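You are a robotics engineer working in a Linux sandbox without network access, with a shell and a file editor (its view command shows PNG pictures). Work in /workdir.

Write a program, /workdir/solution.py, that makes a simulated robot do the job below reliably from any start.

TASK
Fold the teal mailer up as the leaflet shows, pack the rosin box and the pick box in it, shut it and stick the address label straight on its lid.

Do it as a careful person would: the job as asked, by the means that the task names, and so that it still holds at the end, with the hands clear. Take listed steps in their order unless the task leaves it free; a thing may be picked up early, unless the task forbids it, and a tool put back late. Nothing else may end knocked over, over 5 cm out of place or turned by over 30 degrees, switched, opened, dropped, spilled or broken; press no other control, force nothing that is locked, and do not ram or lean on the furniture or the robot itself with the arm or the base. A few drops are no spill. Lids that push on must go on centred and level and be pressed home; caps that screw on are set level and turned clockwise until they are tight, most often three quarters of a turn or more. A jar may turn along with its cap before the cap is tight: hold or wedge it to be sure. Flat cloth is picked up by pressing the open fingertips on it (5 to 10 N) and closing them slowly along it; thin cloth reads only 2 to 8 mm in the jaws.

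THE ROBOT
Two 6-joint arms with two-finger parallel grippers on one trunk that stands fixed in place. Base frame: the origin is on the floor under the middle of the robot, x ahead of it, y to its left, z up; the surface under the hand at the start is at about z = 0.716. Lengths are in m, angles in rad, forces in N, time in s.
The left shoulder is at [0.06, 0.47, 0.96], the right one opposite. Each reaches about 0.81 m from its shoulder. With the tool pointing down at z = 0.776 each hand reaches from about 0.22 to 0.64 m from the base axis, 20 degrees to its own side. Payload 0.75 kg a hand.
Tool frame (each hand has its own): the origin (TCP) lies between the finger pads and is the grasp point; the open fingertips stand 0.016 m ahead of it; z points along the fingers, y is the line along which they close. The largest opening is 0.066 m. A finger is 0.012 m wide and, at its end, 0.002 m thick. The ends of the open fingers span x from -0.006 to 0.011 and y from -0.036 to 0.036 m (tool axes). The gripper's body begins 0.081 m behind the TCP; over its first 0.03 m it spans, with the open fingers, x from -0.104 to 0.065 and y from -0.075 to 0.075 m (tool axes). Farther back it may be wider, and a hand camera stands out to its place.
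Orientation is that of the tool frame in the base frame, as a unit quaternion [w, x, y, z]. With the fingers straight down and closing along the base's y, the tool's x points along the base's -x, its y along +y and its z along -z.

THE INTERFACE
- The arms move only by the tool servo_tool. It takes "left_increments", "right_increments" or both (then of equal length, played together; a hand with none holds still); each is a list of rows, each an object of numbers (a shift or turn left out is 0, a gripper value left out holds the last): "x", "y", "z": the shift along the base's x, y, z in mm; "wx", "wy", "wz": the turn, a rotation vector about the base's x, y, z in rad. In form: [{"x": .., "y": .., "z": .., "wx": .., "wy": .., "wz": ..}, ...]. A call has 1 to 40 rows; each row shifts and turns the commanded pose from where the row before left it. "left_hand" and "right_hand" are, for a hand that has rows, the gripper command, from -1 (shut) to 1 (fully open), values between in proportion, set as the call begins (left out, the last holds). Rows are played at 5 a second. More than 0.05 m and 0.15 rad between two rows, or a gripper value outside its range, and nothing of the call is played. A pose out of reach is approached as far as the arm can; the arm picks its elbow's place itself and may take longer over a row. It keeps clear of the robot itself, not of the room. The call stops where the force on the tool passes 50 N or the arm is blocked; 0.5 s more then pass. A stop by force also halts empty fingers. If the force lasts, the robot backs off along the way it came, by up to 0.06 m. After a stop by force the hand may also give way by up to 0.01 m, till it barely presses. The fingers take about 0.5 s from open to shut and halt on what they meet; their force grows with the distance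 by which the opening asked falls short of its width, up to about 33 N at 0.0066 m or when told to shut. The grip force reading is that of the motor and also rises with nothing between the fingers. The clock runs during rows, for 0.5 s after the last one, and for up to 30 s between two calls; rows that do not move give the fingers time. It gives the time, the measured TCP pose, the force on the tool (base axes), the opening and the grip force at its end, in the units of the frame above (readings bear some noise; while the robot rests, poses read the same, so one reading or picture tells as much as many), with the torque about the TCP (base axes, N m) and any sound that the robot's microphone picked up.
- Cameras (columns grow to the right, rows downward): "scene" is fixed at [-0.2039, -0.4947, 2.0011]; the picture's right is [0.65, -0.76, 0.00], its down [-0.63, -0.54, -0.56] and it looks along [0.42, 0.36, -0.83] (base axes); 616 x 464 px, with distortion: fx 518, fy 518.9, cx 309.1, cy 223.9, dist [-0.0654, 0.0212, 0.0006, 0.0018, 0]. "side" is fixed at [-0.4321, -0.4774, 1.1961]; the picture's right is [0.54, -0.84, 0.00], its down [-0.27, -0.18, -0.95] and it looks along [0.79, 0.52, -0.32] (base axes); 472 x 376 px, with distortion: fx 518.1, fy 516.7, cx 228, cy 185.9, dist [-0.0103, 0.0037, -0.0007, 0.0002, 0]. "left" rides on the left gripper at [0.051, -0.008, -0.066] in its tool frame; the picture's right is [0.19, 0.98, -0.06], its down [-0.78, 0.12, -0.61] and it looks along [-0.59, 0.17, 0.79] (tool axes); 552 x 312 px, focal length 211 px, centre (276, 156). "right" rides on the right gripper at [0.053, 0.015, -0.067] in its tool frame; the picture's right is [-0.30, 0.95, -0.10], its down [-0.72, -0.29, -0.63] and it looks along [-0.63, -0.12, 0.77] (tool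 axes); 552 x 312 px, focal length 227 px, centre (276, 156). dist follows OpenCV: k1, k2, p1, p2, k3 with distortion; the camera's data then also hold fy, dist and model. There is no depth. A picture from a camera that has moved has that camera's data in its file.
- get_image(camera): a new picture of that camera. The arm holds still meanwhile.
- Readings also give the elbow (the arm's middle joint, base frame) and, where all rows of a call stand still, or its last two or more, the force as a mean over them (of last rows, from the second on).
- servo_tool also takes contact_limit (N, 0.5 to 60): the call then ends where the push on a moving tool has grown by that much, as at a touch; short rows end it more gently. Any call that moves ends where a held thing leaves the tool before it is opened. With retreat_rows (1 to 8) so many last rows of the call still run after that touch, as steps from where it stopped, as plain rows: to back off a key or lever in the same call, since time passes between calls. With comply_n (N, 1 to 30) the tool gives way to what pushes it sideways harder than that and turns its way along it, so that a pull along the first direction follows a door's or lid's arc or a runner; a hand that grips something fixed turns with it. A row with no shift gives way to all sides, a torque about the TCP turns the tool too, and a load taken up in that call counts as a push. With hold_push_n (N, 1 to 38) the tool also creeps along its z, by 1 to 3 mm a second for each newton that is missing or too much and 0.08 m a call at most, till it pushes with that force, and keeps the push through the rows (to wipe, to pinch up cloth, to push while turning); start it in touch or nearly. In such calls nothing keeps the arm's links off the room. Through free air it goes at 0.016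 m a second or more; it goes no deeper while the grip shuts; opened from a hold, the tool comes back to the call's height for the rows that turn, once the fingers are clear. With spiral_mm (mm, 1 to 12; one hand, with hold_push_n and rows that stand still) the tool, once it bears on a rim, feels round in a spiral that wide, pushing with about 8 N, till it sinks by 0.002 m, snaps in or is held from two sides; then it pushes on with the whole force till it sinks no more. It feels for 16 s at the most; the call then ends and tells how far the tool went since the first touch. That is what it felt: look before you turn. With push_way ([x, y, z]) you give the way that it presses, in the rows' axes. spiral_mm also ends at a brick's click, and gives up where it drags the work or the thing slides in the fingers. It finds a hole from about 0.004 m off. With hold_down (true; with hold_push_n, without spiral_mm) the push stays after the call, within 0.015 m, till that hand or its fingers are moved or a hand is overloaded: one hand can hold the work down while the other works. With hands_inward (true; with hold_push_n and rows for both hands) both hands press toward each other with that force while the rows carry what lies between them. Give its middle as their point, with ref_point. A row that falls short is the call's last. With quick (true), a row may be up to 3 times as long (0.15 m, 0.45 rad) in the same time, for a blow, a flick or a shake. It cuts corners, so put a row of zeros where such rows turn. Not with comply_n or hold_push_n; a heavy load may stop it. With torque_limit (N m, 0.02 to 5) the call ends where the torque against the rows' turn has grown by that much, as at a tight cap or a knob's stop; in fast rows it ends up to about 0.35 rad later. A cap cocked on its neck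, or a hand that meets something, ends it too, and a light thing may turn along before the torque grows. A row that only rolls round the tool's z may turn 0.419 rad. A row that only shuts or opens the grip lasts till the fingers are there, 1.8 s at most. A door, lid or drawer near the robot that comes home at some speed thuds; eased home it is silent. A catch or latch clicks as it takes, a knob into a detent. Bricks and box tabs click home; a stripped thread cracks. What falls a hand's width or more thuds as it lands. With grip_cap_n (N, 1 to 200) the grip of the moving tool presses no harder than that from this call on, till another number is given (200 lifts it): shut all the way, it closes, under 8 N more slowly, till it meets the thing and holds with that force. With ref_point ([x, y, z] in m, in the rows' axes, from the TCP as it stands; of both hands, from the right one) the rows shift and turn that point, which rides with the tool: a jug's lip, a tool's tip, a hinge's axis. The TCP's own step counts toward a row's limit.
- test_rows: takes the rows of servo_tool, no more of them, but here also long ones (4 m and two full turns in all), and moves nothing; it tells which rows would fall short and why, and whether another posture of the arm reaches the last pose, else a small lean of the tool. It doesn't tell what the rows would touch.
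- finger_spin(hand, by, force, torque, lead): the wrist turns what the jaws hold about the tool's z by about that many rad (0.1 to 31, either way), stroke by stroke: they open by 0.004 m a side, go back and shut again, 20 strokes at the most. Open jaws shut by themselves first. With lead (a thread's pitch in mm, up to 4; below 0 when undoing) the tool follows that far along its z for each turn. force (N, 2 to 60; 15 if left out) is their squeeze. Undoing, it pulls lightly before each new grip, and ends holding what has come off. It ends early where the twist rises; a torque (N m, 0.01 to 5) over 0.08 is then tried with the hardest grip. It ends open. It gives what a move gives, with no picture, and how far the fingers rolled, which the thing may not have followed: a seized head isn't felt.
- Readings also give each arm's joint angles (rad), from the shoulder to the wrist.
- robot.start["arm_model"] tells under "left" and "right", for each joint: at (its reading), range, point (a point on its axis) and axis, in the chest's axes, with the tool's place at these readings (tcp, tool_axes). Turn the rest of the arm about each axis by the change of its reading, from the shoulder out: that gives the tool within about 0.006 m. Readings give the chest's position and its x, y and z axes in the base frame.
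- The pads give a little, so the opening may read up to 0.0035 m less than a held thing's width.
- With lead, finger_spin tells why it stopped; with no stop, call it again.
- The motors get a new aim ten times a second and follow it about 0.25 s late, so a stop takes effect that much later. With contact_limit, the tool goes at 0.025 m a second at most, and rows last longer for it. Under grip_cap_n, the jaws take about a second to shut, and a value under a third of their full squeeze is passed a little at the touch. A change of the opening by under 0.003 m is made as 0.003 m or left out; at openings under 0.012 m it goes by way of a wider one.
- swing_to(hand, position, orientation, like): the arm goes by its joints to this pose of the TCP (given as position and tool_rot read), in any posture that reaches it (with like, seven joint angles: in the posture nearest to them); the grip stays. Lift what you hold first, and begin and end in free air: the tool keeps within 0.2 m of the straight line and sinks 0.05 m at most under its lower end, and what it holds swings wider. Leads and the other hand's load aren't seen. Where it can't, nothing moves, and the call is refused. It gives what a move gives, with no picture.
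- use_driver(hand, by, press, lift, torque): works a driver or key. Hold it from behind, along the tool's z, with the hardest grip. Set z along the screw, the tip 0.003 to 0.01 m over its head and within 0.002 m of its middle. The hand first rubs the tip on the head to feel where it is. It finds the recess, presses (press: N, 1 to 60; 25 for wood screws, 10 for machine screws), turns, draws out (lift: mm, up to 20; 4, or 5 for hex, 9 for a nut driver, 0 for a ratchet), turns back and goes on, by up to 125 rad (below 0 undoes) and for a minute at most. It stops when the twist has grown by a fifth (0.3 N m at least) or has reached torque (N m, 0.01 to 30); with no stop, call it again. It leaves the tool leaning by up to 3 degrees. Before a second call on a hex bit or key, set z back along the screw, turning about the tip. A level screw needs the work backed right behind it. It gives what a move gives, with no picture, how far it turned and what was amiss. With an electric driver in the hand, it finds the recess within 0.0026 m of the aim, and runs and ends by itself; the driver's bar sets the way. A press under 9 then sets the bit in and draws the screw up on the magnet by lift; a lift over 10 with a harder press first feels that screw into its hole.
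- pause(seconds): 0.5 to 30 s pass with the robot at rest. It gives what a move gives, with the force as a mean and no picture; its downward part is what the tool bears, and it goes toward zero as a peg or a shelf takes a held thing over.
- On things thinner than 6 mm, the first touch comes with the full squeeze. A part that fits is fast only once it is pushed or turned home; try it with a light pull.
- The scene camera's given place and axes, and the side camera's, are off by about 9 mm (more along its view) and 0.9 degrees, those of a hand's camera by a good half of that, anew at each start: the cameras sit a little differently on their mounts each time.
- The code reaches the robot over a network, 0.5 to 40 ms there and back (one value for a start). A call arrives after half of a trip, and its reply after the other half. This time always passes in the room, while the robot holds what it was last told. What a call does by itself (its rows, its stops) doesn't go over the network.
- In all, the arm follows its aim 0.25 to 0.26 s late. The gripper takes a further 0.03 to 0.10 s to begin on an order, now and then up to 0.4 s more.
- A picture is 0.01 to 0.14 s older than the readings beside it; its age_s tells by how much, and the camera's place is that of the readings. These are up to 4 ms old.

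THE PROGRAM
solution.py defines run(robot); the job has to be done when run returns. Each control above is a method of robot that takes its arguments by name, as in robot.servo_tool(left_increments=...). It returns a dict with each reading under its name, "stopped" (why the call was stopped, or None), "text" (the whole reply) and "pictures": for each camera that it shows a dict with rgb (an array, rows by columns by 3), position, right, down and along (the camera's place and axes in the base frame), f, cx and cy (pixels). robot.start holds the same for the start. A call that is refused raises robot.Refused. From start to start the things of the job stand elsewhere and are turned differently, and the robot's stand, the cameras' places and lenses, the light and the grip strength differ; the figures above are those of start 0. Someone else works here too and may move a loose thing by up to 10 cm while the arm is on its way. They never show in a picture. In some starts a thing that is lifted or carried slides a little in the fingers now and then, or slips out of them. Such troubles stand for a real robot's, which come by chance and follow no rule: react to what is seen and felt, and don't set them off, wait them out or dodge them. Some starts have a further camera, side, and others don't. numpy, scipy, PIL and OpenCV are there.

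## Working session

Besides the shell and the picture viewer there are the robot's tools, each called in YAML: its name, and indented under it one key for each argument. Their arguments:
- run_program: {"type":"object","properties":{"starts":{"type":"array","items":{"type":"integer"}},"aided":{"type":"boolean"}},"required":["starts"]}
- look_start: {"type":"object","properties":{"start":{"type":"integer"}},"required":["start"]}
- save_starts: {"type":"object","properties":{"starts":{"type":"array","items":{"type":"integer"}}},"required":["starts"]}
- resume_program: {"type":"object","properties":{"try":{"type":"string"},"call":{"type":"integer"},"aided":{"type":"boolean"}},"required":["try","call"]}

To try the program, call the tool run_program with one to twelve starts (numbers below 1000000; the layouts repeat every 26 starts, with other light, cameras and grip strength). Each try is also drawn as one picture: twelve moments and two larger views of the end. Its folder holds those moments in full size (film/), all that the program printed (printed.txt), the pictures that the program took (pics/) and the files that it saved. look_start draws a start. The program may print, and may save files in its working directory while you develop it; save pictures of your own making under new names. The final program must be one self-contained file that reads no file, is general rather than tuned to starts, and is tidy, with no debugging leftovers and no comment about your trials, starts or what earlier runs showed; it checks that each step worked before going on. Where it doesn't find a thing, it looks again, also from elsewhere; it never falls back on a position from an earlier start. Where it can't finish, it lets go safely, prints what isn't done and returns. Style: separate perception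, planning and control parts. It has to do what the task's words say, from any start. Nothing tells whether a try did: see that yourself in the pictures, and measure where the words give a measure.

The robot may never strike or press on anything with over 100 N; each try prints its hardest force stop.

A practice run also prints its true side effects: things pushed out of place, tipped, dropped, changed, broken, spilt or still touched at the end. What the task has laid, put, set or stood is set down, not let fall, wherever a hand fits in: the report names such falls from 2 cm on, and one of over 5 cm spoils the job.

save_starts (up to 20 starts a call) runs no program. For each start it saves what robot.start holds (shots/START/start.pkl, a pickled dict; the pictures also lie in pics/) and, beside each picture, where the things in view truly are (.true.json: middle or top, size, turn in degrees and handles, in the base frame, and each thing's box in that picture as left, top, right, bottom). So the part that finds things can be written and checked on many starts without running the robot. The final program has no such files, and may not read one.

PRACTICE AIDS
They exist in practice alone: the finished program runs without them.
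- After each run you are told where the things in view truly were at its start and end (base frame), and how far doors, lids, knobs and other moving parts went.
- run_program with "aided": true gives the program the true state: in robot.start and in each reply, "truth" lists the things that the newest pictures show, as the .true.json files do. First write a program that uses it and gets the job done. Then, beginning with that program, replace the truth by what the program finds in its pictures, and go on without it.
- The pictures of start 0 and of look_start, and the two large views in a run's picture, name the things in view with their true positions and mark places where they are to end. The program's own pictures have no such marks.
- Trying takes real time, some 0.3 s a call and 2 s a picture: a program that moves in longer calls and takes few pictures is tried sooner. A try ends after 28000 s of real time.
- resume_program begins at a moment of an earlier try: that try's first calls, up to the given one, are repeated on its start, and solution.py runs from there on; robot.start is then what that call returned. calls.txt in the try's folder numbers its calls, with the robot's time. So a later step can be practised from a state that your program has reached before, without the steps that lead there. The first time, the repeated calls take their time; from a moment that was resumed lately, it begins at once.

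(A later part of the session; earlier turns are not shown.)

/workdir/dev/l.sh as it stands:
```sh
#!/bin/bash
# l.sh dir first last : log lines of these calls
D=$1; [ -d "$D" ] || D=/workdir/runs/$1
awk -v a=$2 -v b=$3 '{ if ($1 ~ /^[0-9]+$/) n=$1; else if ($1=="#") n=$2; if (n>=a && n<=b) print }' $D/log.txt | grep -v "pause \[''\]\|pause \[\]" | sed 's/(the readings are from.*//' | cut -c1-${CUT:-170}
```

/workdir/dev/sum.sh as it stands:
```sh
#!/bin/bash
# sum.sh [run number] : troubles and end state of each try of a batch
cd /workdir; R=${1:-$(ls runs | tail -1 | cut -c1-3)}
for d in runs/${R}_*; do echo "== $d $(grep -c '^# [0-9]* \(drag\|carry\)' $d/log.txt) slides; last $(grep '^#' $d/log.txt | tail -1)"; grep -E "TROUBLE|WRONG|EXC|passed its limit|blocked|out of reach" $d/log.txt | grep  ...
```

run_program:
  starts: [41,42,43,44,47,48,50,51,71,75]
  aided: true

```text
start 41: the program ran to its end; ended at 1305 s after 640 calls; force stops 0; side effects: none; picture: runs/089_start41/film.png
truly, at the start (base frame, m): teal mailer middle [0.317, 0.053, 0.721], turned -80.0 degrees; rosin box middle [0.318, 0.337, 0.731], turned -92.0 degrees; teal mailer inside top [0.321, 0.054, 0.722], turned -80.0 degrees; pick box middle [0.402, 0.335, 0.73], turned -68.0 degrees; address label middle [0.465, -0.295, 0.794], turned -60.0 degrees; teal mailer right outer wall middle [0.339, -0.07, 0.721], turned to -0.0 degrees (shut 90.0, open 0.0); teal mailer right back ear middle [0.42, -0.044, 0.721], turned to 0.0 degrees (shut 90.0, open 0.0); teal mailer right wall top middle [0.345, -0.104, 0.721], turned to 0.0 degrees (shut 90.0, open 0.0); teal mailer right inner wall middle [0.351, -0.138, 0.721], turned to 0.0 degrees (shut 90.0, open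 0.0); teal mailer back wall middle [0.402, 0.068, 0.721], turned to -0.0 degrees (shut 90.0, open 0.0); teal mailer right front ear middle [0.255, -0.073, 0.721], turned to -0.0 degrees (shut 90.0, open 0.0); teal mailer front wall middle [0.233, 0.038, 0.721], turned to 0.0 degrees (shut 90.0, open 0.0); teal mailer right lid wing middle [0.503, -0.02, 0.721], turned to 0.0 degrees (shut 90.0, open 0.0); teal mailer left lid wing middle [0.466, 0.187, 0.721], turned to 0.0 degrees (shut 90.0, open 0.0); teal mailer left back ear middle [0.38, 0.18, 0.721], turned to 0.0 degrees (shut 90.0, open 0.0); teal mailer lid middle [0.484, 0.083, 0.721], turned to -0.0 degrees (shut 90.0, open 0.0)
truly, at the end (base frame, m): address label middle [0.376, 0.025, 0.784], turned -91.0 degrees; teal mailer left wall top middle [0.371, 0.134, 0.783], turned to 93.2 degrees (shut 90.0, open 0.0); teal mailer right wall top middle [0.374, -0.046, 0.783], turned to 93.3 degrees (shut 90.0, open 0.0); teal mailer left outer wall middle [0.371, 0.138, 0.752], turned to 89.6 degrees (shut 90.0, open 0.0); teal mailer right outer wall middle [0.374, -0.049, 0.752], turned to 89.6 degrees (shut 90.0, open 0.0); teal mailer left lid wing middle [0.373, 0.126, 0.758], turned to 90.8 degrees (shut 90.0, open 0.0); teal mailer left inner wall middle [0.371, 0.131, 0.752], turned to 86.2 degrees (shut 90.0, open 0.0); teal mailer right inner wall middle [0.374, -0.042, 0.752], turned to 86.0 degrees (shut 90.0, open 0.0); teal mailer right lid wing middle [0.375, -0.036, 0.758], turned to 93.5 degrees (shut 90.0, open 0.0); label feeder middle [0.5, -0.275, 0.757], turned -60.0 degrees; teal mailer lid middle [0.373, 0.044, 0.781], turned to 91.5 degrees (shut 90.0, open 0.0); teal mailer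 front wall middle [0.318, 0.043, 0.752], turned to 89.4 degrees (shut 90.0, open 0.0); mailer leaflet middle [0.568, 0.617, 0.852], turned -88.0 degrees
truly, parts that move: teal mailer right outer wall turns from 90 (shut) to 0 (open) degrees: -0 at the start, -0.1 to 90.5 on the way, 89.6 at the end; teal mailer right back ear turns from 90 (shut) to 0 (open) degrees: 0 at the start, -35.7 to 166.3 on the way, 89.5 at the end; teal mailer right wall top turns from 90 (shut) to 0 (open) degrees: 0 at the start, -0.1 to 98.4 on the way, 93.3 at the end; teal mailer right inner wall turns from 90 (shut) to 0 (open) degrees: 0 at the start, -0.1 to 111.9 on the way, 86 at the end; teal mailer back wall turns from 90 (shut) to 0 (open) degrees: -0 at the start, -0 to 91.6 on the way, 91 at the end; teal mailer right front ear turns from 90 (shut) to 0 (open) degrees: -0 at the start, -60.1 to 165 on the way, 89.5 at the end; teal mailer front wall turns from 90 (shut) to 0 (open) degrees: 0 at the start, 0 to 157 on the way, 89.4 at the end; teal mailer right lid wing turns from 90 (shut) to 0 (open) degrees: 0 at the start, -2.3 to 167.9 on the way, 93.5 at the end

start 42: the program ran to its end; ended at 1295 s after 626 calls; force stops 0; side effects: none; picture: runs/089_start42/film.png
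truly, at the start (base frame, m): teal mailer middle [0.231, -0.013, 0.719], turned -82.0 degrees; rosin box middle [0.252, 0.287, 0.73], turned -102.0 degrees; teal mailer inside top [0.235, -0.013, 0.721], turned -82.0 degrees; pick box middle [0.386, 0.302, 0.728], turned -65.0 degrees; address label middle [0.385, -0.311, 0.793], turned -92.0 degrees; mailer leaflet middle [0.555, 0.497, 0.851], turned -92.0 degrees; teal mailer right outer wall middle [0.248, -0.137, 0.719], turned to -0.0 degrees (shut 90.0, open 0.0); teal mailer right back ear middle [0.33, -0.115, 0.719], turned to 0.0 degrees (shut 90.0, open 0.0); teal mailer back wall middle [0.316, -0.002, 0.719], turned to -0.0 degrees (shut 90.0, open 0.0); teal mailer right wall top middle [0.253, -0.172, 0.719], turned to 0.0 degrees (shut 90.0, open 0.0); teal mailer right front ear middle [0.163, -0.137, 0.719], turned to -0.0 degrees (shut 90.0, open 0.0); teal mailer right inner wall middle [0.257, -0.206, 0.719], turned to 0.0 degrees (shut 90.0, open 0.0); teal mailer front wall middle [0.147, -0.025, 0.719], turned to -0.0 degrees (shut 90.0, open 0.0); teal mailer right lid wing middle [0.413, -0.095, 0.719], turned to 0.0 degrees (shut 90.0, open 0.0); teal mailer left lid wing middle [0.385, 0.113, 0.719], turned to 0.0 degrees (shut 90.0, open 0.0); teal mailer lid middle [0.399, 0.009, 0.719], turned to -0.0 degrees (shut 90.0, open 0.0)
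truly, at the end (base frame, m): address label middle [0.363, 0.017, 0.782], turned -88.0 degrees; teal mailer left wall top middle [0.356, 0.129, 0.782], turned to 94.1 degrees (shut 90.0, open 0.0); teal mailer right wall top middle [0.365, -0.051, 0.782], turned to 93.3 degrees (shut 90.0, open 0.0); teal mailer left outer wall middle [0.356, 0.132, 0.751], turned to 89.6 degrees (shut 90.0, open 0.0); teal mailer right outer wall middle [0.365, -0.055, 0.751], turned to 89.6 degrees (shut 90.0, open 0.0); teal mailer left inner wall middle [0.356, 0.125, 0.751], turned to 85.2 degrees (shut 90.0, open 0.0); teal mailer left lid wing middle [0.358, 0.12, 0.757], turned to 91.8 degrees (shut 90.0, open 0.0); teal mailer right inner wall middle [0.365, -0.048, 0.751], turned to 86.0 degrees (shut 90.0, open 0.0); teal mailer right lid wing middle [0.366, -0.042, 0.757], turned to 92.4 degrees (shut 90.0, open 0.0); label feeder middle [0.425, -0.312, 0.755], turned -92.0 degrees; teal mailer lid middle [0.361, 0.039, 0.78], turned to 91.5 degrees (shut 90.0, open 0.0); teal mailer front wall middle [0.306, 0.036, 0.751], turned to 89.4 degrees (shut 90.0, open 0.0); teal mailer back wall middle [0.414, 0.041, 0.751], turned to 91.0 degrees (shut 90.0, open 0.0); mailer leaflet middle [0.555, 0.497, 0.851], turned -92.0 degrees
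truly, parts that move: teal mailer right outer wall turns from 90 (shut) to 0 (open) degrees: -0 at the start, -0.1 to 90.4 on the way, 89.6 at the end; teal mailer right back ear turns from 90 (shut) to 0 (open) degrees: 0 at the start, -30.6 to 164.5 on the way, 89.5 at the end; teal mailer back wall turns from 90 (shut) to 0 (open) degrees: -0 at the start, -0 to 142.7 on the way, 91 at the end; teal mailer right wall top turns from 90 (shut) to 0 (open) degrees: 0 at the start, -0.4 to 98.3 on the way, 93.3 at the end; teal mailer right front ear turns from 90 (shut) to 0 (open) degrees: -0 at the start, -47.2 to 163.6 on the way, 89.5 at the end; teal mailer right inner wall turns from 90 (shut) to 0 (open) degrees: 0 at the start, -0.1 to 117.9 on the way, 86 at the end; teal mailer front wall turns from 90 (shut) to 0 (open) degrees: -0 at the start, -0 to 153.3 on the way, 89.4 at the end; teal mailer right lid wing turns from 90 (shut) to 0 (open) degrees: 0 at the start, -1.5 to 165.6 on the way, 92.4 at the end

start 43: the program ran to its end; ended at 1211 s after 602 calls; force stops 0; side effects: none; picture: runs/089_start43/film.png
truly, at the start (base frame, m): teal mailer middle [0.377, -0.029, 0.73], turned -56.0 degrees; rosin box middle [0.295, 0.254, 0.74], turned -51.0 degrees; teal mailer inside top [0.381, -0.027, 0.732], turned -56.0 degrees; pick box middle [0.448, 0.273, 0.738], turned -120.0 degrees; address label middle [0.337, -0.305, 0.804], turned -101.0 degrees; teal mailer left back ear middle [0.383, 0.112, 0.73], turned to 0.0 degrees (shut 90.0, open 0.0); teal mailer front wall middle [0.307, -0.076, 0.73], turned to 0.0 degrees (shut 90.0, open 0.0); teal mailer left lid wing middle [0.459, 0.153, 0.73], turned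 to 0.0 degrees (shut 90.0, open 0.0); teal mailer right front ear middle [0.371, -0.17, 0.73], turned to -0.0 degrees (shut 90.0, open 0.0); teal mailer left wall top middle [0.288, 0.104, 0.73], turned to 0.0 degrees (shut 90.0, open 0.0); teal mailer left outer wall middle [0.307, 0.075, 0.73], turned to -0.0 degrees (shut 90.0, open 0.0); teal mailer left inner wall middle [0.269, 0.132, 0.73], turned to 0.0 degrees (shut 90.0, open 0.0); teal mailer right outer wall middle [0.447, -0.133, 0.73], turned to -0.0 degrees (shut 90.0, open 0.0); teal mailer right wall top middle [0.467, -0.161, 0.73], turned to 0.0 degrees (shut 90.0, open 0.0); teal mailer back wall middle [0.448, 0.019, 0.73], turned to -0.0 degrees (shut 90.0, open 0.0); teal mailer left front ear middle [0.244, 0.018, 0.73], turned to -0.0 degrees (shut 90.0, open 0.0)
truly, at the end (base frame, m): address label middle [0.397, 0.027, 0.793], turned -90.0 degrees; teal mailer left wall top middle [0.396, 0.134, 0.793], turned to 93.1 degrees (shut 90.0, open 0.0); teal mailer right wall top middle [0.393, -0.047, 0.793], turned to 93.3 degrees (shut 90.0, open 0.0); label feeder middle [0.377, -0.311, 0.766], turned -102.0 degrees; teal mailer left outer wall middle [0.396, 0.137, 0.762], turned to 89.6 degrees (shut 90.0, open 0.0); teal mailer right outer wall middle [0.393, -0.05, 0.762], turned to 89.6 degrees (shut 90.0, open 0.0); teal mailer left inner wall middle [0.396, 0.13, 0.762], turned to 86.2 degrees (shut 90.0, open 0.0); teal mailer left lid wing middle [0.397, 0.125, 0.768], turned to 91.7 degrees (shut 90.0, open 0.0); teal mailer right inner wall middle [0.393, -0.043, 0.762], turned to 86.1 degrees (shut 90.0, open 0.0); teal mailer right lid wing middle [0.395, -0.038, 0.768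], turned to 92.0 degrees (shut 90.0, open 0.0); teal mailer lid middle [0.395, 0.043, 0.791], turned to 91.5 degrees (shut 90.0, open 0.0); teal mailer front wall middle [0.34, 0.044, 0.761], turned to 89.4 degrees (shut 90.0, open 0.0); teal mailer back wall middle [0.448, 0.043, 0.762], turned to 91.0 degrees (shut 90.0, open 0.0); mailer leaflet middle [0.589, 0.524, 0.861], turned -78.0 degrees
truly, parts that move: teal mailer left back ear turns from 90 (shut) to 0 (open) degrees: 0 at the start, -33.8 to 167.1 on the way, 89.5 at the end; teal mailer front wall turns from 90 (shut) to 0 (open) degrees: 0 at the start, 0 to 149.8 on the way, 89.4 at the end; teal mailer left lid wing turns from 90 (shut) to 0 (open) degrees: 0 at the start, -15.2 to 164.5 on the way, 91.7 at the end; teal mailer right front ear turns from 90 (shut) to 0 (open) degrees: -0 at the start, -33.3 to 163.6 on the way, 89.5 at the end; teal mailer left wall top turns from 90 (shut) to 0 (open) degrees: 0 at the start, -0.3 to 97.8 on the way, 93.1 at the end; teal mailer left outer wall turns from 90 (shut) to 0 (open) degrees: -0 at the start, -0.1 to 90.5 on the way, 89.6 at the end; teal mailer left inner wall turns from 90 (shut) to 0 (open) degrees: 0 at the start, -0.1 to 119.5 on the way, 86.2 at the end; teal mailer right outer wall turns from 90 (shut) to 0 (open) degrees: -0 at the start, -0.1 to 90.4 on the way, 89.6 at the end

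start 44: the program ran to its end; ended at 1196 s after 574 calls; force stops 0; side effects: none; picture: runs/089_start44/film.png
truly, at the start (base frame, m): teal mailer middle [0.282, 0.036, 0.713], turned -102.0 degrees; rosin box middle [0.249, 0.34, 0.723], turned -72.0 degrees; teal mailer inside top [0.286, 0.036, 0.714], turned -102.0 degrees; pick box middle [0.372, 0.293, 0.721], turned 106.0 degrees; address label middle [0.27, -0.323, 0.786], turned -83.0 degrees; mailer leaflet middle [0.611, 0.446, 0.844], turned -75.0 degrees; teal mailer right back ear middle [0.34, -0.093, 0.713], turned to 0.0 degrees (shut 90.0, open 0.0); teal mailer back wall middle [0.366, 0.018, 0.713], turned to -0.0 degrees (shut 90.0, open 0.0); teal mailer right lid wing middle [0.426, -0.102, 0.713], turned to 0.0 degrees (shut 90.0, open 0.0); teal mailer lid middle [0.448, 0.0, 0.713], turned to -0.0 degrees (shut 90.0, open 0.0); teal mailer right outer wall middle [0.256, -0.086, 0.713], turned to -0.0 degrees (shut 90.0, open 0.0); teal mailer right wall top middle [0.248, -0.12, 0.713], turned to 0.0 degrees (shut 90.0, open 0.0); teal mailer right inner wall middle [0.241, -0.153, 0.713], turned to 0.0 degrees (shut 90.0, open 0.0); teal mailer tuck flap middle [0.526, -0.017, 0.713], turned to -0.0 degrees (shut 90.0, open 0.0); teal mailer left back ear middle [0.389, 0.13, 0.713], turned to 0.0 degrees (shut 90.0, open 0.0); teal mailer right front ear middle [0.176, -0.057, 0.713], turned to -0.0 degrees (shut 90.0, open 0.0)
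truly, at the end (base frame, m): address label middle [0.407, 0.002, 0.775], turned -94.0 degrees; label feeder middle [0.342, -0.309, 0.749], turned -66.0 degrees; teal mailer right wall top middle [0.407, -0.067, 0.775], turned to 93.6 degrees (shut 90.0, open 0.0); teal mailer left wall top middle [0.41, 0.114, 0.775], turned to 93.2 degrees (shut 90.0, open 0.0); teal mailer right outer wall middle [0.407, -0.07, 0.744], turned to 89.6 degrees (shut 90.0, open 0.0); teal mailer left outer wall middle [0.41, 0.117, 0.744], turned to 89.6 degrees (shut 90.0, open 0.0); teal mailer right inner wall middle [0.407, -0.063, 0.744], turned to 85.7 degrees (shut 90.0, open 0.0); teal mailer right lid wing middle [0.408, -0.057, 0.75], turned to 94.0 degrees (shut 90.0, open 0.0); teal mailer left inner wall middle [0.41, 0.11, 0.744], turned to 86.2 degrees (shut 90.0, open 0.0); teal mailer left lid wing middle [0.411, 0.105, 0.75], turned to 91.8 degrees (shut 90.0, open 0.0); teal mailer lid middle [0.409, 0.024, 0.773], turned to 91.5 degrees (shut 90.0, open 0.0); teal mailer front wall middle [0.354, 0.024, 0.744], turned to 89.4 degrees (shut 90.0, open 0.0); teal mailer back wall middle [0.462, 0.023, 0.744], turned to 91.0 degrees (shut 90.0, open 0.0); mailer leaflet middle [0.611, 0.446, 0.844], turned -75.0 degrees
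truly, parts that move: teal mailer right back ear turns from 90 (shut) to 0 (open) degrees: 0 at the start, -32.4 to 166.7 on the way, 89.5 at the end; teal mailer back wall turns from 90 (shut) to 0 (open) degrees: -0 at the start, -0 to 143.4 on the way, 91 at the end; teal mailer right lid wing turns from 90 (shut) to 0 (open) degrees: 0 at the start, -17.6 to 166.8 on the way, 94 at the end; teal mailer lid turns from 90 (shut) to 0 (open) degrees: -0 at the start, -3.7 to 91.5 on the way, 91.5 at the end; teal mailer right outer wall turns from 90 (shut) to 0 (open) degrees: -0 at the start, -0.1 to 90.5 on the way, 89.6 at the end; teal mailer right wall top turns from 90 (shut) to 0 (open) degrees: 0 at the start, -0.3 to 94.9 on the way, 93.6 at the end; teal mailer right inner wall turns from 90 (shut) to 0 (open) degrees: 0 at the start, -0.1 to 119 on the way, 85.7 at the end; teal mailer tuck flap turns from 90 (shut) to 0 (open) degrees: -0 at the start, -0 to 123.3 on the way, 88.1 at the end

start 47: the program ran to its end; ended at 1351 s after 648 calls; force stops 0; side effects: none; picture: runs/089_start47/film.png
truly, at the start (base frame, m): teal mailer middle [0.341, -0.023, 0.723], turned -113.0 degrees; rosin box middle [0.285, 0.331, 0.733], turned -63.0 degrees; teal mailer inside top [0.345, -0.025, 0.725], turned -113.0 degrees; pick box middle [0.403, 0.319, 0.732], turned 114.0 degrees; address label middle [0.353, -0.3, 0.797], turned -114.0 degrees; teal mailer back wall middle [0.42, -0.056, 0.723], turned to -0.0 degrees (shut 90.0, open 0.0); teal mailer right outer wall middle [0.293, -0.139, 0.723], turned to -0.0 degrees (shut 90.0, open 0.0); mailer leaflet middle [0.622, 0.51, 0.854], turned -86.0 degrees; teal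 mailer front wall middle [0.263, 0.01, 0.723], turned to 0.0 degrees (shut 90.0, open 0.0); teal mailer right back ear middle [0.375, -0.161, 0.723], turned to 0.0 degrees (shut 90.0, open 0.0); teal mailer right wall top middle [0.28, -0.171, 0.723], turned to 0.0 degrees (shut 90.0, open 0.0); teal mailer right front ear middle [0.22, -0.096, 0.723], turned to -0.0 degrees (shut 90.0, open 0.0); teal mailer lid middle [0.498, -0.089, 0.723], turned to -0.0 degrees (shut 90.0, open 0.0); teal mailer left outer wall middle [0.39, 0.092, 0.723], turned to -0.0 degrees (shut 90.0, open 0.0); teal mailer left back ear middle [0.463, 0.049, 0.723], turned to 0.0 degrees (shut 90.0, open 0.0); teal mailer right inner wall middle [0.266, -0.202, 0.723], turned to 0.0 degrees (shut 90.0, open 0.0)
truly, at the end (base frame, m): address label middle [0.385, 0.019, 0.786], turned -91.0 degrees; teal mailer left wall top middle [0.382, 0.13, 0.786], turned to 94.1 degrees (shut 90.0, open 0.0); teal mailer right wall top middle [0.383, -0.051, 0.786], turned to 93.2 degrees (shut 90.0, open 0.0); teal mailer left outer wall middle [0.382, 0.133, 0.755], turned to 89.6 degrees (shut 90.0, open 0.0); label feeder middle [0.39, -0.316, 0.759], turned -114.0 degrees; teal mailer right outer wall middle [0.383, -0.054, 0.755], turned to 89.6 degrees (shut 90.0, open 0.0); teal mailer left inner wall middle [0.382, 0.126, 0.755], turned to 85.2 degrees (shut 90.0, open 0.0); teal mailer left lid wing middle [0.384, 0.121, 0.761], turned to 92.2 degrees (shut 90.0, open 0.0); teal mailer right inner wall middle [0.383, -0.047, 0.755], turned to 86.2 degrees (shut 90.0, open 0.0); teal mailer right lid wing middle [0.384, -0.042, 0.761], turned to 91.9 degrees (shut 90.0, open 0.0);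 teal mailer lid middle [0.383, 0.04, 0.784], turned to 91.5 degrees (shut 90.0, open 0.0); teal mailer front wall middle [0.328, 0.039, 0.754], turned to 89.4 degrees (shut 90.0, open 0.0); mailer leaflet middle [0.622, 0.51, 0.854], turned -86.0 degrees
truly, parts that move: teal mailer back wall turns from 90 (shut) to 0 (open) degrees: -0 at the start, -0 to 141.1 on the way, 91 at the end; teal mailer right outer wall turns from 90 (shut) to 0 (open) degrees: -0 at the start, -0.1 to 90.5 on the way, 89.6 at the end; teal mailer front wall turns from 90 (shut) to 0 (open) degrees: 0 at the start, 0 to 149 on the way, 89.4 at the end; teal mailer right back ear turns from 90 (shut) to 0 (open) degrees: 0 at the start, -30.9 to 165.6 on the way, 89.5 at the end; teal mailer right wall top turns from 90 (shut) to 0 (open) degrees: 0 at the start, -0.2 to 95 on the way, 93.2 at the end; teal mailer right front ear turns from 90 (shut) to 0 (open) degrees: -0 at the start, -30.4 to 164.9 on the way, 89.5 at the end; teal mailer lid turns from 90 (shut) to 0 (open) degrees: -0 at the start, -3.2 to 91.5 on the way, 91.5 at the end; teal mailer left outer wall turns from 90 (shut) to 0 (open) degrees: -0 at the start, -0.1 to 90.4 on the way, 89.6 at the end

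start 48: the program ran to its end; ended at 1314 s after 643 calls; force stops 0; side effects: none; picture: runs/089_start48/film.png
truly, at the start (base frame, m): teal mailer middle [0.292, -0.009, 0.714], turned -71.0 degrees; rosin box middle [0.306, 0.281, 0.722], turned -111.0 degrees; teal mailer inside top [0.296, -0.008, 0.715], turned -71.0 degrees; pick box middle [0.425, 0.253, 0.723], turned -73.0 degrees; address label middle [0.35, -0.343, 0.787], turned -78.0 degrees; teal mailer left lid wing middle [0.419, 0.145, 0.714], turned to 0.0 degrees (shut 90.0, open 0.0); teal mailer left back ear middle [0.335, 0.125, 0.714], turned to 0.0 degrees (shut 90.0, open 0.0); teal mailer left wall top middle [0.24, 0.142, 0.714], turned to 0.0 degrees (shut 90.0, open 0.0); teal mailer left inner wall middle [0.229, 0.174, 0.714], turned to 0.0 degrees (shut 90.0, open 0.0); teal mailer left outer wall middle [0.252, 0.109, 0.714], turned to -0.0 degrees (shut 90.0, open 0.0); teal mailer lid middle [0.452, 0.045, 0.714], turned to -0.0 degrees (shut 90.0, open 0.0); teal mailer back wall middle [0.373, 0.018, 0.714], turned to -0.0 degrees (shut 90.0, open 0.0); teal mailer tuck flap middle [0.528, 0.071, 0.714], turned to -0.0 degrees (shut 90.0, open 0.0); teal mailer right outer wall middle [0.332, -0.128, 0.714], turned to -0.0 degrees (shut 90.0, open 0.0); teal mailer right wall top middle [0.344, -0.161, 0.714], turned to 0.0 degrees (shut 90.0, open 0.0); teal mailer right back ear middle [0.408, -0.09, 0.714], turned to 0.0 degrees (shut 90.0, open 0.0)
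truly, at the end (base frame, m): address label middle [0.411, 0.0, 0.777], turned -86.0 degrees; label feeder middle [0.39, -0.334, 0.75], turned -78.0 degrees; teal mailer right wall top middle [0.418, -0.069, 0.777], turned to 93.8 degrees (shut 90.0, open 0.0); teal mailer left wall top middle [0.401, 0.111, 0.777], turned to 93.3 degrees (shut 90.0, open 0.0); teal mailer right outer wall middle [0.418, -0.072, 0.746], turned to 89.6 degrees (shut 90.0, open 0.0); teal mailer left outer wall middle [0.4, 0.114, 0.746], turned to 89.6 degrees (shut 90.0, open 0.0); teal mailer right inner wall middle [0.417, -0.065, 0.745], turned to 85.5 degrees (shut 90.0, open 0.0); teal mailer right lid wing middle [0.418, -0.059, 0.751], turned to 93.9 degrees (shut 90.0, open 0.0); teal mailer left inner wall middle [0.401, 0.107, 0.745], turned to 86.0 degrees (shut 90.0, open 0.0); teal mailer left lid wing middle [0.403, 0.102, 0.751], turned to 92.0 degrees (shut 90.0, open 0.0); teal mailer lid middle [0.41, 0.021, 0.774], turned to 91.5 degrees (shut 90.0, open 0.0); teal mailer front wall middle [0.355, 0.016, 0.745], turned to 89.4 degrees (shut 90.0, open 0.0); teal mailer back wall middle [0.462, 0.026, 0.745], turned to 91.0 degrees (shut 90.0, open 0.0); mailer leaflet middle [0.581, 0.471, 0.845], turned -84.0 degrees
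truly, parts that move: teal mailer left lid wing turns from 90 (shut) to 0 (open) degrees: 0 at the start, -17.1 to 165.8 on the way, 92 at the end; teal mailer left back ear turns from 90 (shut) to 0 (open) degrees: 0 at the start, -32.1 to 167.6 on the way, 89.8 at the end; teal mailer left wall top turns from 90 (shut) to 0 (open) degrees: 0 at the start, -1.1 to 97.9 on the way, 93.3 at the end; teal mailer left inner wall turns from 90 (shut) to 0 (open) degrees: 0 at the start, -1 to 119.6 on the way, 86 at the end; teal mailer left outer wall turns from 90 (shut) to 0 (open) degrees: -0 at the start, -0.1 to 91 on the way, 89.6 at the end; teal mailer lid turns from 90 (shut) to 0 (open) degrees: -0 at the start, -3.9 to 91.5 on the way, 91.5 at the end; teal mailer back wall turns from 90 (shut) to 0 (open) degrees: -0 at the start, -0 to 141.1 on the way, 91 at the end; teal mailer tuck flap turns from 90 (shut) to 0 (open) degrees: -0 at the start, -0 to 122.6 on the way, 88.1 at the end

start 50: the program ran to its end; ended at 1486 s after 723 calls; force stops 0; side effects: none; picture: runs/089_start50/film.png
truly, at the start (base frame, m): teal mailer middle [0.315, -0.035, 0.729], turned -116.0 degrees; rosin box middle [0.33, 0.259, 0.738], turned -90.0 degrees; teal mailer inside top [0.319, -0.036, 0.73], turned -116.0 degrees; pick box middle [0.422, 0.28, 0.738], turned 9.0 degrees; address label middle [0.341, -0.385, 0.802], turned -74.0 degrees; teal mailer right back ear middle [0.34, -0.174, 0.729], turned to 0.0 degrees (shut 90.0, open 0.0); teal mailer right lid wing middle [0.42, -0.204, 0.729], turned to 0.0 degrees (shut 90.0, open 0.0); teal mailer back wall middle [0.392, -0.073, 0.729], turned to -0.0 degrees (shut 90.0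, open 0.0); teal mailer lid middle [0.467, -0.11, 0.729], turned to -0.0 degrees (shut 90.0, open 0.0); teal mailer right outer wall middle [0.259, -0.146, 0.729], turned to -0.0 degrees (shut 90.0, open 0.0); teal mailer right wall top middle [0.244, -0.178, 0.729], turned to 0.0 degrees (shut 90.0, open 0.0); label feeder middle [0.38, -0.374, 0.765], turned -74.0 degrees; teal mailer right inner wall middle [0.228, -0.208, 0.729], turned to 0.0 degrees (shut 90.0, open 0.0); teal mailer tuck flap middle [0.539, -0.146, 0.729], turned to -0.0 degrees (shut 90.0, open 0.0); teal mailer left inner wall middle [0.402, 0.139, 0.729], turned to 0.0 degrees (shut 90.0, open 0.0); teal mailer right front ear middle [0.189, -0.099, 0.729], turned to -0.0 degrees (shut 90.0, open 0.0)
truly, at the end (base frame, m): address label middle [0.39, -0.02, 0.792], turned -90.0 degrees; teal mailer left wall top middle [0.388, 0.091, 0.792], turned to 93.4 degrees (shut 90.0, open 0.0); teal mailer right wall top middle [0.391, -0.09, 0.792], turned to 93.3 degrees (shut 90.0, open 0.0); teal mailer left outer wall middle [0.388, 0.094, 0.761], turned to 89.6 degrees (shut 90.0, open 0.0); teal mailer right outer wall middle [0.391, -0.093, 0.761], turned to 89.6 degrees (shut 90.0, open 0.0); label feeder middle [0.38, -0.374, 0.765], turned -74.0 degrees; teal mailer left inner wall middle [0.388, 0.087, 0.761], turned to 85.9 degrees (shut 90.0, open 0.0); teal mailer left lid wing middle [0.389, 0.081, 0.766], turned to 92.4 degrees (shut 90.0, open 0.0); teal mailer right inner wall middle [0.391, -0.086, 0.761], turned to 86.0 degrees (shut 90.0, open 0.0); teal mailer right lid wing middle [0.392, -0.081, 0.766], turned to 92.0 degrees (shut 90.0, open 0.0); teal mailer lid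 middle [0.39, 0.0, 0.79], turned to 91.5 degrees (shut 90.0, open 0.0); teal mailer front wall middle [0.335, 0.0, 0.76], turned to 89.4 degrees (shut 90.0, open 0.0); teal mailer back wall middle [0.443, 0.001, 0.761], turned to 91.0 degrees (shut 90.0, open 0.0); mailer leaflet middle [0.638, 0.4, 0.86], turned -95.0 degrees
truly, parts that move: teal mailer right back ear turns from 90 (shut) to 0 (open) degrees: 0 at the start, -29.9 to 167.1 on the way, 89.5 at the end; teal mailer right lid wing turns from 90 (shut) to 0 (open) degrees: 0 at the start, 0 to 165.6 on the way, 92 at the end; teal mailer back wall turns from 90 (shut) to 0 (open) degrees: -0 at the start, -0 to 140.5 on the way, 91 at the end; teal mailer lid turns from 90 (shut) to 0 (open) degrees: -0 at the start, -3.4 to 91.5 on the way, 91.5 at the end; teal mailer right outer wall turns from 90 (shut) to 0 (open) degrees: -0 at the start, -0.2 to 90.5 on the way, 89.6 at the end; teal mailer right wall top turns from 90 (shut) to 0 (open) degrees: 0 at the start, -0.1 to 98.4 on the way, 93.3 at the end; teal mailer right inner wall turns from 90 (shut) to 0 (open) degrees: 0 at the start, -0.1 to 118.9 on the way, 86 at the end; teal mailer tuck flap turns from 90 (shut) to 0 (open) degrees: -0 at the start, -0 to 123.8 on the way, 88.1 at the end
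Trying again to raise the front wall: the front crease is at 21 degrees.

start 51: the program ran to its end; ended at 1356 s after 646 calls; force stops 0; side effects: none; picture: runs/089_start51/film.png
truly, at the start (base frame, m): teal mailer middle [0.351, -0.016, 0.716], turned -36.0 degrees; rosin box middle [0.267, 0.299, 0.725], turned -73.0 degrees; teal mailer inside top [0.354, -0.013, 0.718], turned -36.0 degrees; pick box middle [0.34, 0.33, 0.725], turned 111.0 degrees; address label middle [0.436, -0.295, 0.79], turned -82.0 degrees; mailer leaflet middle [0.503, 0.537, 0.848], turned -92.0 degrees; teal mailer front wall middle [0.301, -0.085, 0.716], turned to 0.0 degrees (shut 90.0, open 0.0); teal mailer right front ear middle [0.394, -0.151, 0.716], turned to -0.0 degrees (shut 90.0, open 0.0); teal mailer right outer wall middle [0.452, -0.09, 0.716], turned to -0.0 degrees (shut 90.0, open 0.0); teal mailer tuck flap middle [0.498, 0.186, 0.716], turned to -0.0 degrees (shut 90.0, open 0.0); teal mailer right wall top middle [0.481, -0.11, 0.716], turned to 0.0 degrees (shut 90.0, open 0.0); teal mailer left lid wing middle [0.366, 0.183, 0.716], turned to 0.0 degrees (shut 90.0, open 0.0); teal mailer left front ear middle [0.21, -0.017, 0.716], turned to -0.0 degrees (shut 90.0, open 0.0); teal mailer right inner wall middle [0.508, -0.13, 0.716], turned to 0.0 degrees (shut 90.0, open 0.0); teal mailer back wall middle [0.402, 0.053, 0.716], turned to -0.0 degrees (shut 90.0, open 0.0); teal mailer right back ear middle [0.493, -0.015, 0.716], turned to 0.0 degrees (shut 90.0, open 0.0)
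truly, at the end (base frame, m): address label middle [0.367, -0.011, 0.779], turned -89.0 degrees; teal mailer left wall top middle [0.361, 0.101, 0.779], turned to 93.1 degrees (shut 90.0, open 0.0); teal mailer right wall top middle [0.369, -0.079, 0.779], turned to 93.6 degrees (shut 90.0, open 0.0); teal mailer left outer wall middle [0.361, 0.105, 0.748], turned to 89.6 degrees (shut 90.0, open 0.0); teal mailer left inner wall middle [0.361, 0.097, 0.748], turned to 86.2 degrees (shut 90.0, open 0.0); teal mailer left lid wing middle [0.363, 0.093, 0.754], turned to 91.3 degrees (shut 90.0, open 0.0); teal mailer right outer wall middle [0.37, -0.082, 0.748], turned to 89.6 degrees (shut 90.0, open 0.0); teal mailer right inner wall middle [0.369, -0.075, 0.748], turned to 85.7 degrees (shut 90.0, open 0.0); teal mailer right lid wing middle [0.37, -0.07, 0.754], turned to 91.7 degrees (shut 90.0, open 0.0); label feeder middle [0.476, -0.289, 0.752], turned -82.0 degrees; teal mailer lid middle [0.366, 0.011, 0.777], turned to 91.5 degrees (shut 90.0, open 0.0); teal mailer front wall middle [0.311, 0.009, 0.748], turned to 89.4 degrees (shut 90.0, open 0.0); teal mailer back wall middle [0.419, 0.014, 0.748], turned to 91.0 degrees (shut 90.0, open 0.0); mailer leaflet middle [0.514, 0.533, 0.848], turned -89.0 degrees
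truly, parts that move: teal mailer front wall turns from 90 (shut) to 0 (open) degrees: 0 at the start, 0 to 153.3 on the way, 89.4 at the end; teal mailer right front ear turns from 90 (shut) to 0 (open) degrees: -0 at the start, -46.1 to 163 on the way, 89.5 at the end; teal mailer right outer wall turns from 90 (shut) to 0 (open) degrees: -0 at the start, -0.1 to 90.4 on the way, 89.6 at the end; teal mailer tuck flap turns from 90 (shut) to 0 (open) degrees: -0 at the start, -0.9 to 114.2 on the way, 88.1 at the end; teal mailer right wall top turns from 90 (shut) to 0 (open) degrees: 0 at the start, -0.2 to 98.5 on the way, 93.6 at the end; teal mailer left lid wing turns from 90 (shut) to 0 (open) degrees: 0 at the start, -16.4 to 164.1 on the way, 91.3 at the end; teal mailer left front ear turns from 90 (shut) to 0 (open) degrees: -0 at the start, -46.1 to 166.8 on the way, 89.5 at the end; teal mailer right inner wall turns from 90 (shut) to 0 (open) degrees: 0 at the start, 0 to 119.3 on the way, 85.7 at the end

start 71: the program ran to its end; ended at 1494 s after 739 calls; force stops 0; side effects: none; picture: runs/089_start71/film.png
truly, at the start (base frame, m): teal mailer middle [0.309, 0.104, 0.723], turned -87.0 degrees; rosin box middle [0.378, 0.304, 0.732], turned -77.0 degrees; teal mailer inside top [0.313, 0.104, 0.724], turned -87.0 degrees; pick box middle [0.477, 0.3, 0.732], turned -99.0 degrees; address label middle [0.271, -0.239, 0.796], turned -125.0 degrees; teal mailer right outer wall middle [0.316, -0.021, 0.723], turned to -0.0 degrees (shut 90.0, open 0.0); teal mailer right wall top middle [0.318, -0.055, 0.723], turned to 0.0 degrees (shut 90.0, open 0.0); teal mailer right front ear middle [0.232, -0.014, 0.723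], turned to -0.0 degrees (shut 90.0, open 0.0); teal mailer right inner wall middle [0.32, -0.09, 0.723], turned to 0.0 degrees (shut 90.0, open 0.0); teal mailer right back ear middle [0.4, -0.004, 0.723], turned to 0.0 degrees (shut 90.0, open 0.0); teal mailer front wall middle [0.224, 0.099, 0.723], turned to 0.0 degrees (shut 90.0, open 0.0); teal mailer back wall middle [0.394, 0.109, 0.723], turned to -0.0 degrees (shut 90.0, open 0.0); teal mailer right lid wing middle [0.484, 0.01, 0.723], turned to 0.0 degrees (shut 90.0, open 0.0); teal mailer lid middle [0.478, 0.114, 0.723], turned to -0.0 degrees (shut 90.0, open 0.0); teal mailer left front ear middle [0.218, 0.213, 0.723], turned to -0.0 degrees (shut 90.0, open 0.0); label feeder middle [0.304, -0.262, 0.759], turned -125.0 degrees
truly, at the end (base frame, m): address label middle [0.39, -0.009, 0.786], turned -82.0 degrees; label feeder middle [0.304, -0.262, 0.759], turned -125.0 degrees; teal mailer right wall top middle [0.397, -0.074, 0.786], turned to 93.2 degrees (shut 90.0, open 0.0); teal mailer left wall top middle [0.373, 0.105, 0.786], turned to 93.6 degrees (shut 90.0, open 0.0); teal mailer right outer wall middle [0.397, -0.077, 0.755], turned to 89.6 degrees (shut 90.0, open 0.0); teal mailer left outer wall middle [0.372, 0.108, 0.755], turned to 89.6 degrees (shut 90.0, open 0.0); teal mailer right inner wall middle [0.396, -0.07, 0.754], turned to 86.2 degrees (shut 90.0, open 0.0); teal mailer right lid wing middle [0.397, -0.065, 0.76], turned to 92.0 degrees (shut 90.0, open 0.0); teal mailer left inner wall middle [0.373, 0.101, 0.754], turned to 85.7 degrees (shut 90.0, open 0.0); teal mailer left lid wing middle [0.375, 0.096, 0.76], turned to 92.2 degrees (shut 90.0, open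 0.0); teal mailer lid middle [0.385, 0.016, 0.783], turned to 91.5 degrees (shut 90.0, open 0.0); teal mailer front wall middle [0.331, 0.008, 0.754], turned to 89.4 degrees (shut 90.0, open 0.0)
truly, parts that move: teal mailer right outer wall turns from 90 (shut) to 0 (open) degrees: -0 at the start, -0.1 to 90.6 on the way, 89.6 at the end; teal mailer right wall top turns from 90 (shut) to 0 (open) degrees: 0 at the start, -0.1 to 99.1 on the way, 93.2 at the end; teal mailer right front ear turns from 90 (shut) to 0 (open) degrees: -0 at the start, -33.3 to 164.3 on the way, 89.6 at the end; teal mailer right inner wall turns from 90 (shut) to 0 (open) degrees: 0 at the start, -0.1 to 119.3 on the way, 86.2 at the end; teal mailer right back ear turns from 90 (shut) to 0 (open) degrees: 0 at the start, -30.6 to 166.4 on the way, 89.5 at the end; teal mailer front wall turns from 90 (shut) to 0 (open) degrees: 0 at the start, 0 to 149.8 on the way, 89.4 at the end; teal mailer back wall turns from 90 (shut) to 0 (open) degrees: -0 at the start, -0 to 92.6 on the way, 91 at the end; teal mailer right lid wing turns from 90 (shut) to 0 (open) degrees: 0 at the start, -15.6 to 165.6 on the way, 92 at the end
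Trying again to roll the left side wall in: the tabs did not click into their slots.

start 75: the program ran to its end; ended at 1398 s after 706 calls; force stops 0; side effects: none; picture: runs/089_start75/film.png
truly, at the start (base frame, m): teal mailer middle [0.343, 0.006, 0.727], turned -114.0 degrees; rosin box middle [0.415, 0.316, 0.736], turned -117.0 degrees; teal mailer inside top [0.346, 0.005, 0.728], turned -114.0 degrees; pick box middle [0.513, 0.281, 0.735], turned 27.0 degrees; address label middle [0.234, -0.259, 0.801], turned -119.0 degrees; teal mailer right outer wall middle [0.292, -0.108, 0.727], turned to -0.0 degrees (shut 90.0, open 0.0); teal mailer right back ear middle [0.373, -0.132, 0.727], turned to 0.0 degrees (shut 90.0, open 0.0); teal mailer right wall top middle [0.278, -0.14, 0.727], turned to 0.0 degrees (shut 90.0, open 0.0); teal mailer right inner wall middle [0.264, -0.171, 0.727], turned to 0.0 degrees (shut 90.0, open 0.0); teal mailer back wall middle [0.421, -0.028, 0.727], turned to -0.0 degrees (shut 90.0, open 0.0); teal mailer right front ear middle [0.22, -0.064, 0.727], turned to -0.0 degrees (shut 90.0, open 0.0); teal mailer right lid wing middle [0.455, -0.158, 0.727], turned to 0.0 degrees (shut 90.0, open 0.0); label feeder middle [0.27, -0.279, 0.763], turned -119.0 degrees; teal mailer front wall middle [0.265, 0.041, 0.727], turned to 0.0 degrees (shut 90.0, open 0.0); teal mailer lid middle [0.498, -0.062, 0.727], turned to -0.0 degrees (shut 90.0, open 0.0); teal mailer left front ear middle [0.312, 0.144, 0.727], turned to -0.0 degrees (shut 90.0, open 0.0)
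truly, at the end (base frame, m): address label middle [0.234, -0.259, 0.801], turned -119.0 degrees; label feeder middle [0.27, -0.279, 0.763], turned -119.0 degrees; teal mailer left wall top middle [0.402, 0.111, 0.79], turned to 93.2 degrees (shut 90.0, open 0.0); teal mailer left outer wall middle [0.402, 0.114, 0.759], turned to 89.6 degrees (shut 90.0, open 0.0); teal mailer left inner wall middle [0.402, 0.107, 0.759], turned to 86.2 degrees (shut 90.0, open 0.0); teal mailer left lid wing middle [0.403, 0.102, 0.765], turned to 91.9 degrees (shut 90.0, open 0.0); teal mailer lid middle [0.402, 0.02, 0.788], turned to 91.3 degrees (shut 90.0, open 0.0); teal mailer front wall middle [0.348, 0.02, 0.758], turned to 89.3 degrees (shut 90.0, open 0.0); teal mailer right wall top middle [0.402, -0.07, 0.79], turned to 93.3 degrees (shut 90.0, open 0.0); teal mailer right outer wall middle [0.402, -0.073, 0.759], turned to 89.6 degrees (shut 90.0, open 0.0); teal mailer right inner wall middle [0.402, -0.066, 0.759], turned to 86.1 degrees (shut 90.0, open 0.0); teal mailer right lid wing middle [0.403, -0.061, 0.765], turned to 92.0 degrees (shut 90.0, open 0.0); mailer leaflet middle [0.747, 0.341, 0.858], turned -98.0 degrees
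truly, parts that move: teal mailer right outer wall turns from 90 (shut) to 0 (open) degrees: -0 at the start, -0.1 to 90.5 on the way, 89.6 at the end; teal mailer right back ear turns from 90 (shut) to 0 (open) degrees: 0 at the start, -31.6 to 165.9 on the way, 89.5 at the end; teal mailer right wall top turns from 90 (shut) to 0 (open) degrees: 0 at the start, -0.1 to 95 on the way, 93.3 at the end; teal mailer right inner wall turns from 90 (shut) to 0 (open) degrees: 0 at the start, -0.2 to 118.9 on the way, 86.1 at the end; teal mailer back wall turns from 90 (shut) to 0 (open) degrees: -0 at the start, -0 to 91.2 on the way, 91.1 at the end; teal mailer right front ear turns from 90 (shut) to 0 (open) degrees: -0 at the start, -37.6 to 165.1 on the way, 89.5 at the end; teal mailer right lid wing turns from 90 (shut) to 0 (open) degrees: 0 at the start, 0 to 165.1 on the way, 92 at the end; teal mailer front wall turns from 90 (shut) to 0 (open) degrees: 0 at the start, 0 to 150.9 on the way, 89.3 at the end
Trying again to find the label: a move was cut short.
Trying again to find the label: a move was cut short.
Trying again to find the label: a move was cut short.
Trying again to find the label: a move was cut short.
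```

```bash
cd /workdir && dev/sum.sh
```

```text
== runs/089_start41 5 slides; last # 627 press_label left
  WRONG front -0 is 10
  WRONG front 43 is 53
== runs/089_start42 5 slides; last # 613 press_label left
  WRONG front -0 is 10
== runs/089_start43 2 slides; last # 589 press_label left
  WRONG front -0 is 10
== runs/089_start44 3 slides; last # 561 press_label left
== runs/089_start47 4 slides; last # 635 press_label left
== runs/089_start48 5 slides; last # 630 press_label left
  WRONG front 103 is 88
  WRONG front 98 is 89
  WRONG front 98 is 89
  WRONG front 98 is 89
  WRONG front 98 is 89
  WRONG front 98 is 90
  WRONG front 98 is 90
  WRONG front 99 is 90
== runs/089_start50 6 slides; last # 710 press_label left
TROUBLE 221 the front crease is at 21 degrees < inspect do_next_step
  WRONG RW 66 is 2
  WRONG RW 69 is 2
  WRONG RW 71 is 2
== runs/089_start51 7 slides; last # 633 press_label left
== runs/089_start71 6 slides; last # 726 press_label right
TROUBLE 350 the tabs did not click into their slots < lock_side fold_side
  WRONG LT 28 is 0 LI 6 is 37
  WRONG lid 101 is 91
  WRONG lid 107 is 92
== runs/089_start75 3 slides; last # 702 find_label right
  WRONG front -0 is 9
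570 R 281,-215,122 e-4,11,6 | right hand out of reach, approached as far as the arm can: row 5 (row 5: the arm would meet the robot's body; 
TROUBLE 570 a move was cut short < see_feeder find_label
  WRONG lid 100 is 91
604 R 285,-217,122 e-5,12,7 | right hand out of reach, approached as far as the arm can: row 4 (row 4: the arm would meet the robot's body; 
TROUBLE 604 a move was cut short < see_feeder find_label
  WRONG lid 103 is 91
  WRONG lid 105 is 91
```

```bash
cd /workdir && grep -h "^570 R" runs/089_start75/log.txt | cut -c1-420; for s in 41 42 43 44 47 48 50 51 71 75; do echo == $s; awk '/^#.*raise_wall.*front/{f=1;c++} /^#.*(fold_back|recover|drag)/{f=0} f&&c==1' runs/089_start$s/log.txt | grep -E "front=" | sed 's/head pan.*//' | tail -4 | cut -c1-120; done
```

```text
570 R 281,-215,122 e-4,11,6 | right hand out of reach, approached as far as the arm can: row 5 (row 5: the arm would meet the robot's body; short by 0.001 m and
== 41
193 R 102,-81,13 e2,-4,0 F10,-11,23 w58.1 | front=34 RFE=2
195 R 100,-76,75 e0,3,1 w66.0 | front=13 RFE=1
202 R 105,-27,44 e0,3,-1 w54.5 | front=92 RFE=11 M354,40,721/-83
204 R 174,-62,124 w54.0 | front=53 RFE=1
== 42
182 L -100,-80,14 e0,-4,1 F-9,-14,30 w57.4 | front=35
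184 L -99,-78,73 w66.0 | front=14
190 L -105,-27,45 e0,3,0 w54.7 | front=92 LFE=12
192 L -173,-63,122 e2,0,-1 w54.0 | front=52 LFE=1 RW=-1
== 43
183 L -101,-81,12 e-1,-4,-1 F-11,-11,27 w57.4 | front=32 LFE=6
185 L -99,-79,75 w66.1 | front=12
191 L -105,-28,44 | front=90 LFE=12
193 L -175,-64,122 | front=51 LFE=1
== 44
143 L -102,-81,13 e-2,-4,0 F-11,-13,29 w59.8 | front=24 LFE=7
145 L -100,-79,74 w65.7 | front=7
151 L -104,-28,45 w54.2 | front=90 LFE=11 M384,20,713/-96
153 L -175,-63,123 w53.6 | front=51 LFE=1 M385,20,713/-96
== 47
190 L -102,-82,12 e-2,-5,0 F-12,-17,30 w57.1 | front=29 LFE=7
192 L -99,-77,74 e1,2,0 w66.0 | front=10 M384,57,723/-101
199 L -104,-26,45 e1,4,0 | front=92 LFE=12 M385,57,723/-101
201 L -173,-63,122 | front=53 LFE=1
== 48
184 L -102,-82,60 e-2,-3,-14 F4,4,-19 w66.0 | front=9 back=41 LFE=15 LO=2 RFE=12 RBE=17 RO=14 M379,66,736/-101/tilt13
185 L -107,-93,41 w54.0 | front=6 back=40 LFE=1 LO=1 LT=-1 LI=-1 RBE=8 M373,66,714/-98
191 L -105,-27,45 e0,3,0 | front=88 LFE=15 M375,65,714/-99
193 L -175,-65,123 e0,-2,0 | front=50 LFE=4
== 50
191 L -102,-80,12 e-2,-3,-1 F-10,-9,23 w55.0 | front=1
204 L -103,-81,13 e-3,-4,0 F-15,-12,27 w59.2 | front=25 LFE=8
206 L -99,-79,75 w65.9 | front=7 M376,-4,729/-91
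212 L -105,-23,45 e0,7,0 | front=18 back=40 M384,-4,729/-94
== 51
160 R 103,-81,13 e3,-4,0 F10,-14,28 w58.8 | front=24 RFE=7
162 R 101,-77,73 e1,2,0 w65.8 | front=7 M354,9,716/-76
170 R 105,-26,46 e0,4,1 w54.4 | front=89 RFE=12 M357,10,716/-75
172 R 176,-61,121 e1,1,-1 w53.8 | front=51 RFE=1
== 71
166 L -103,-81,13 e-3,-4,0 F-8,-13,28 w58.8 | front=24 LFE=8 M378,76,723/-95
168 L -101,-78,75 w66.0 | front=6
174 L -105,-26,45 e0,4,0 w54.4 | front=92 LFE=13
176 L -176,-63,123 w53.7 | front=52 LFE=1
== 75
173 L -103,-82,13 e-3,-5,0 F-9,-14,27 w57.0 | front=31 LFE=6
175 L -101,-77,76 e-1,1,2 w66.0 | front=12 M395,41,727/-98
184 L -106,-26,45 e-1,3,0 w54.8 | front=91 LFE=12
186 L -176,-63,122 w54.0 | front=52 LFE=1
```

```bash
cd /workdir && cat dev/pinch.py; python3 dev/pinch.py front 089 | cut -c1-150 | tail -26; CUT=140 dev/l.sh 089_start50 176 181;  CUT=140 dev/l.sh 089_start50 206 216
```

```text
import re,sys,glob
for d in sorted(sum([glob.glob(f'/workdir/runs/{a}*') for a in sys.argv[2:]],[])):
    L=open(d+'/log.txt').read().split('\n'); step=''
    for i,l in enumerate(L):
        m=re.match(r'# (\d+) (\w+) ?(\w*)',l)
        if not m: continue
        if m[2]!='pinch': step=m[2]; continue
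        if not re.search(sys.argv[1],step): continue
        rows=[x for x in L[i+1:i+30] if re.match(r'\d+ [LR] ',x)]
        k=next((n for n,x in enumerate(rows) if int(x.split()[2].split(',')[2])>50),None)
        if k is None or k<7: continue
        r=rows[k-6:k+1]; g=lambda p,x:(re.search(p,x) or [0,''])[1]
        M=[g(r' M(\S+)',x) for x in rows[:k+1] if ' M' in x]
        print(d[14:].replace('_start','/'),m[1],step.split('_')[1][:2],m[3][0],'|',r[0].split()[2],'|',r[1].split()[2].split(',')[2],g(r' F(\S+)',r[1]),'|',g(r' F(\S+)',r[2]),'|',r[3].split()[2],g(r' w(\S+)',r[3]),'|',r[4].split()[2],g(r' F(\S+)',r[4]),'w',g(r' w(\S+)',r[4]),g(r'\| (.*?)( M|$)',r[4])[:24],M[-1] if M else '')
# 177 raise_wall left front
178 R 39,16,15 w60.2 |
179 R 40,16,5 F-1,0,17 | back=39 M374,-2,729/-91
180 R 40,16,5 F-2,1,25 |
181 R 40,17,5 F-4,1,30 |
# 181 pinch left fore
206 L -99,-79,75 w65.9 | front=7 M376,-4,729/-91
207 L -108,-94,40 e-1,-1,-2 w54.1 |
  see 684/835 682/832 err 0,1/0.3
211 L -106,-93,4 |
212 L -105,-23,45 e0,7,0 | front=18 back=40 M384,-4,729/-94
214 L -174,-63,122 |
215 L -224,-72,149 w65.9 | M383,-4,729/-94
216 R 47,14,105 | M381,-5,729/-93
```

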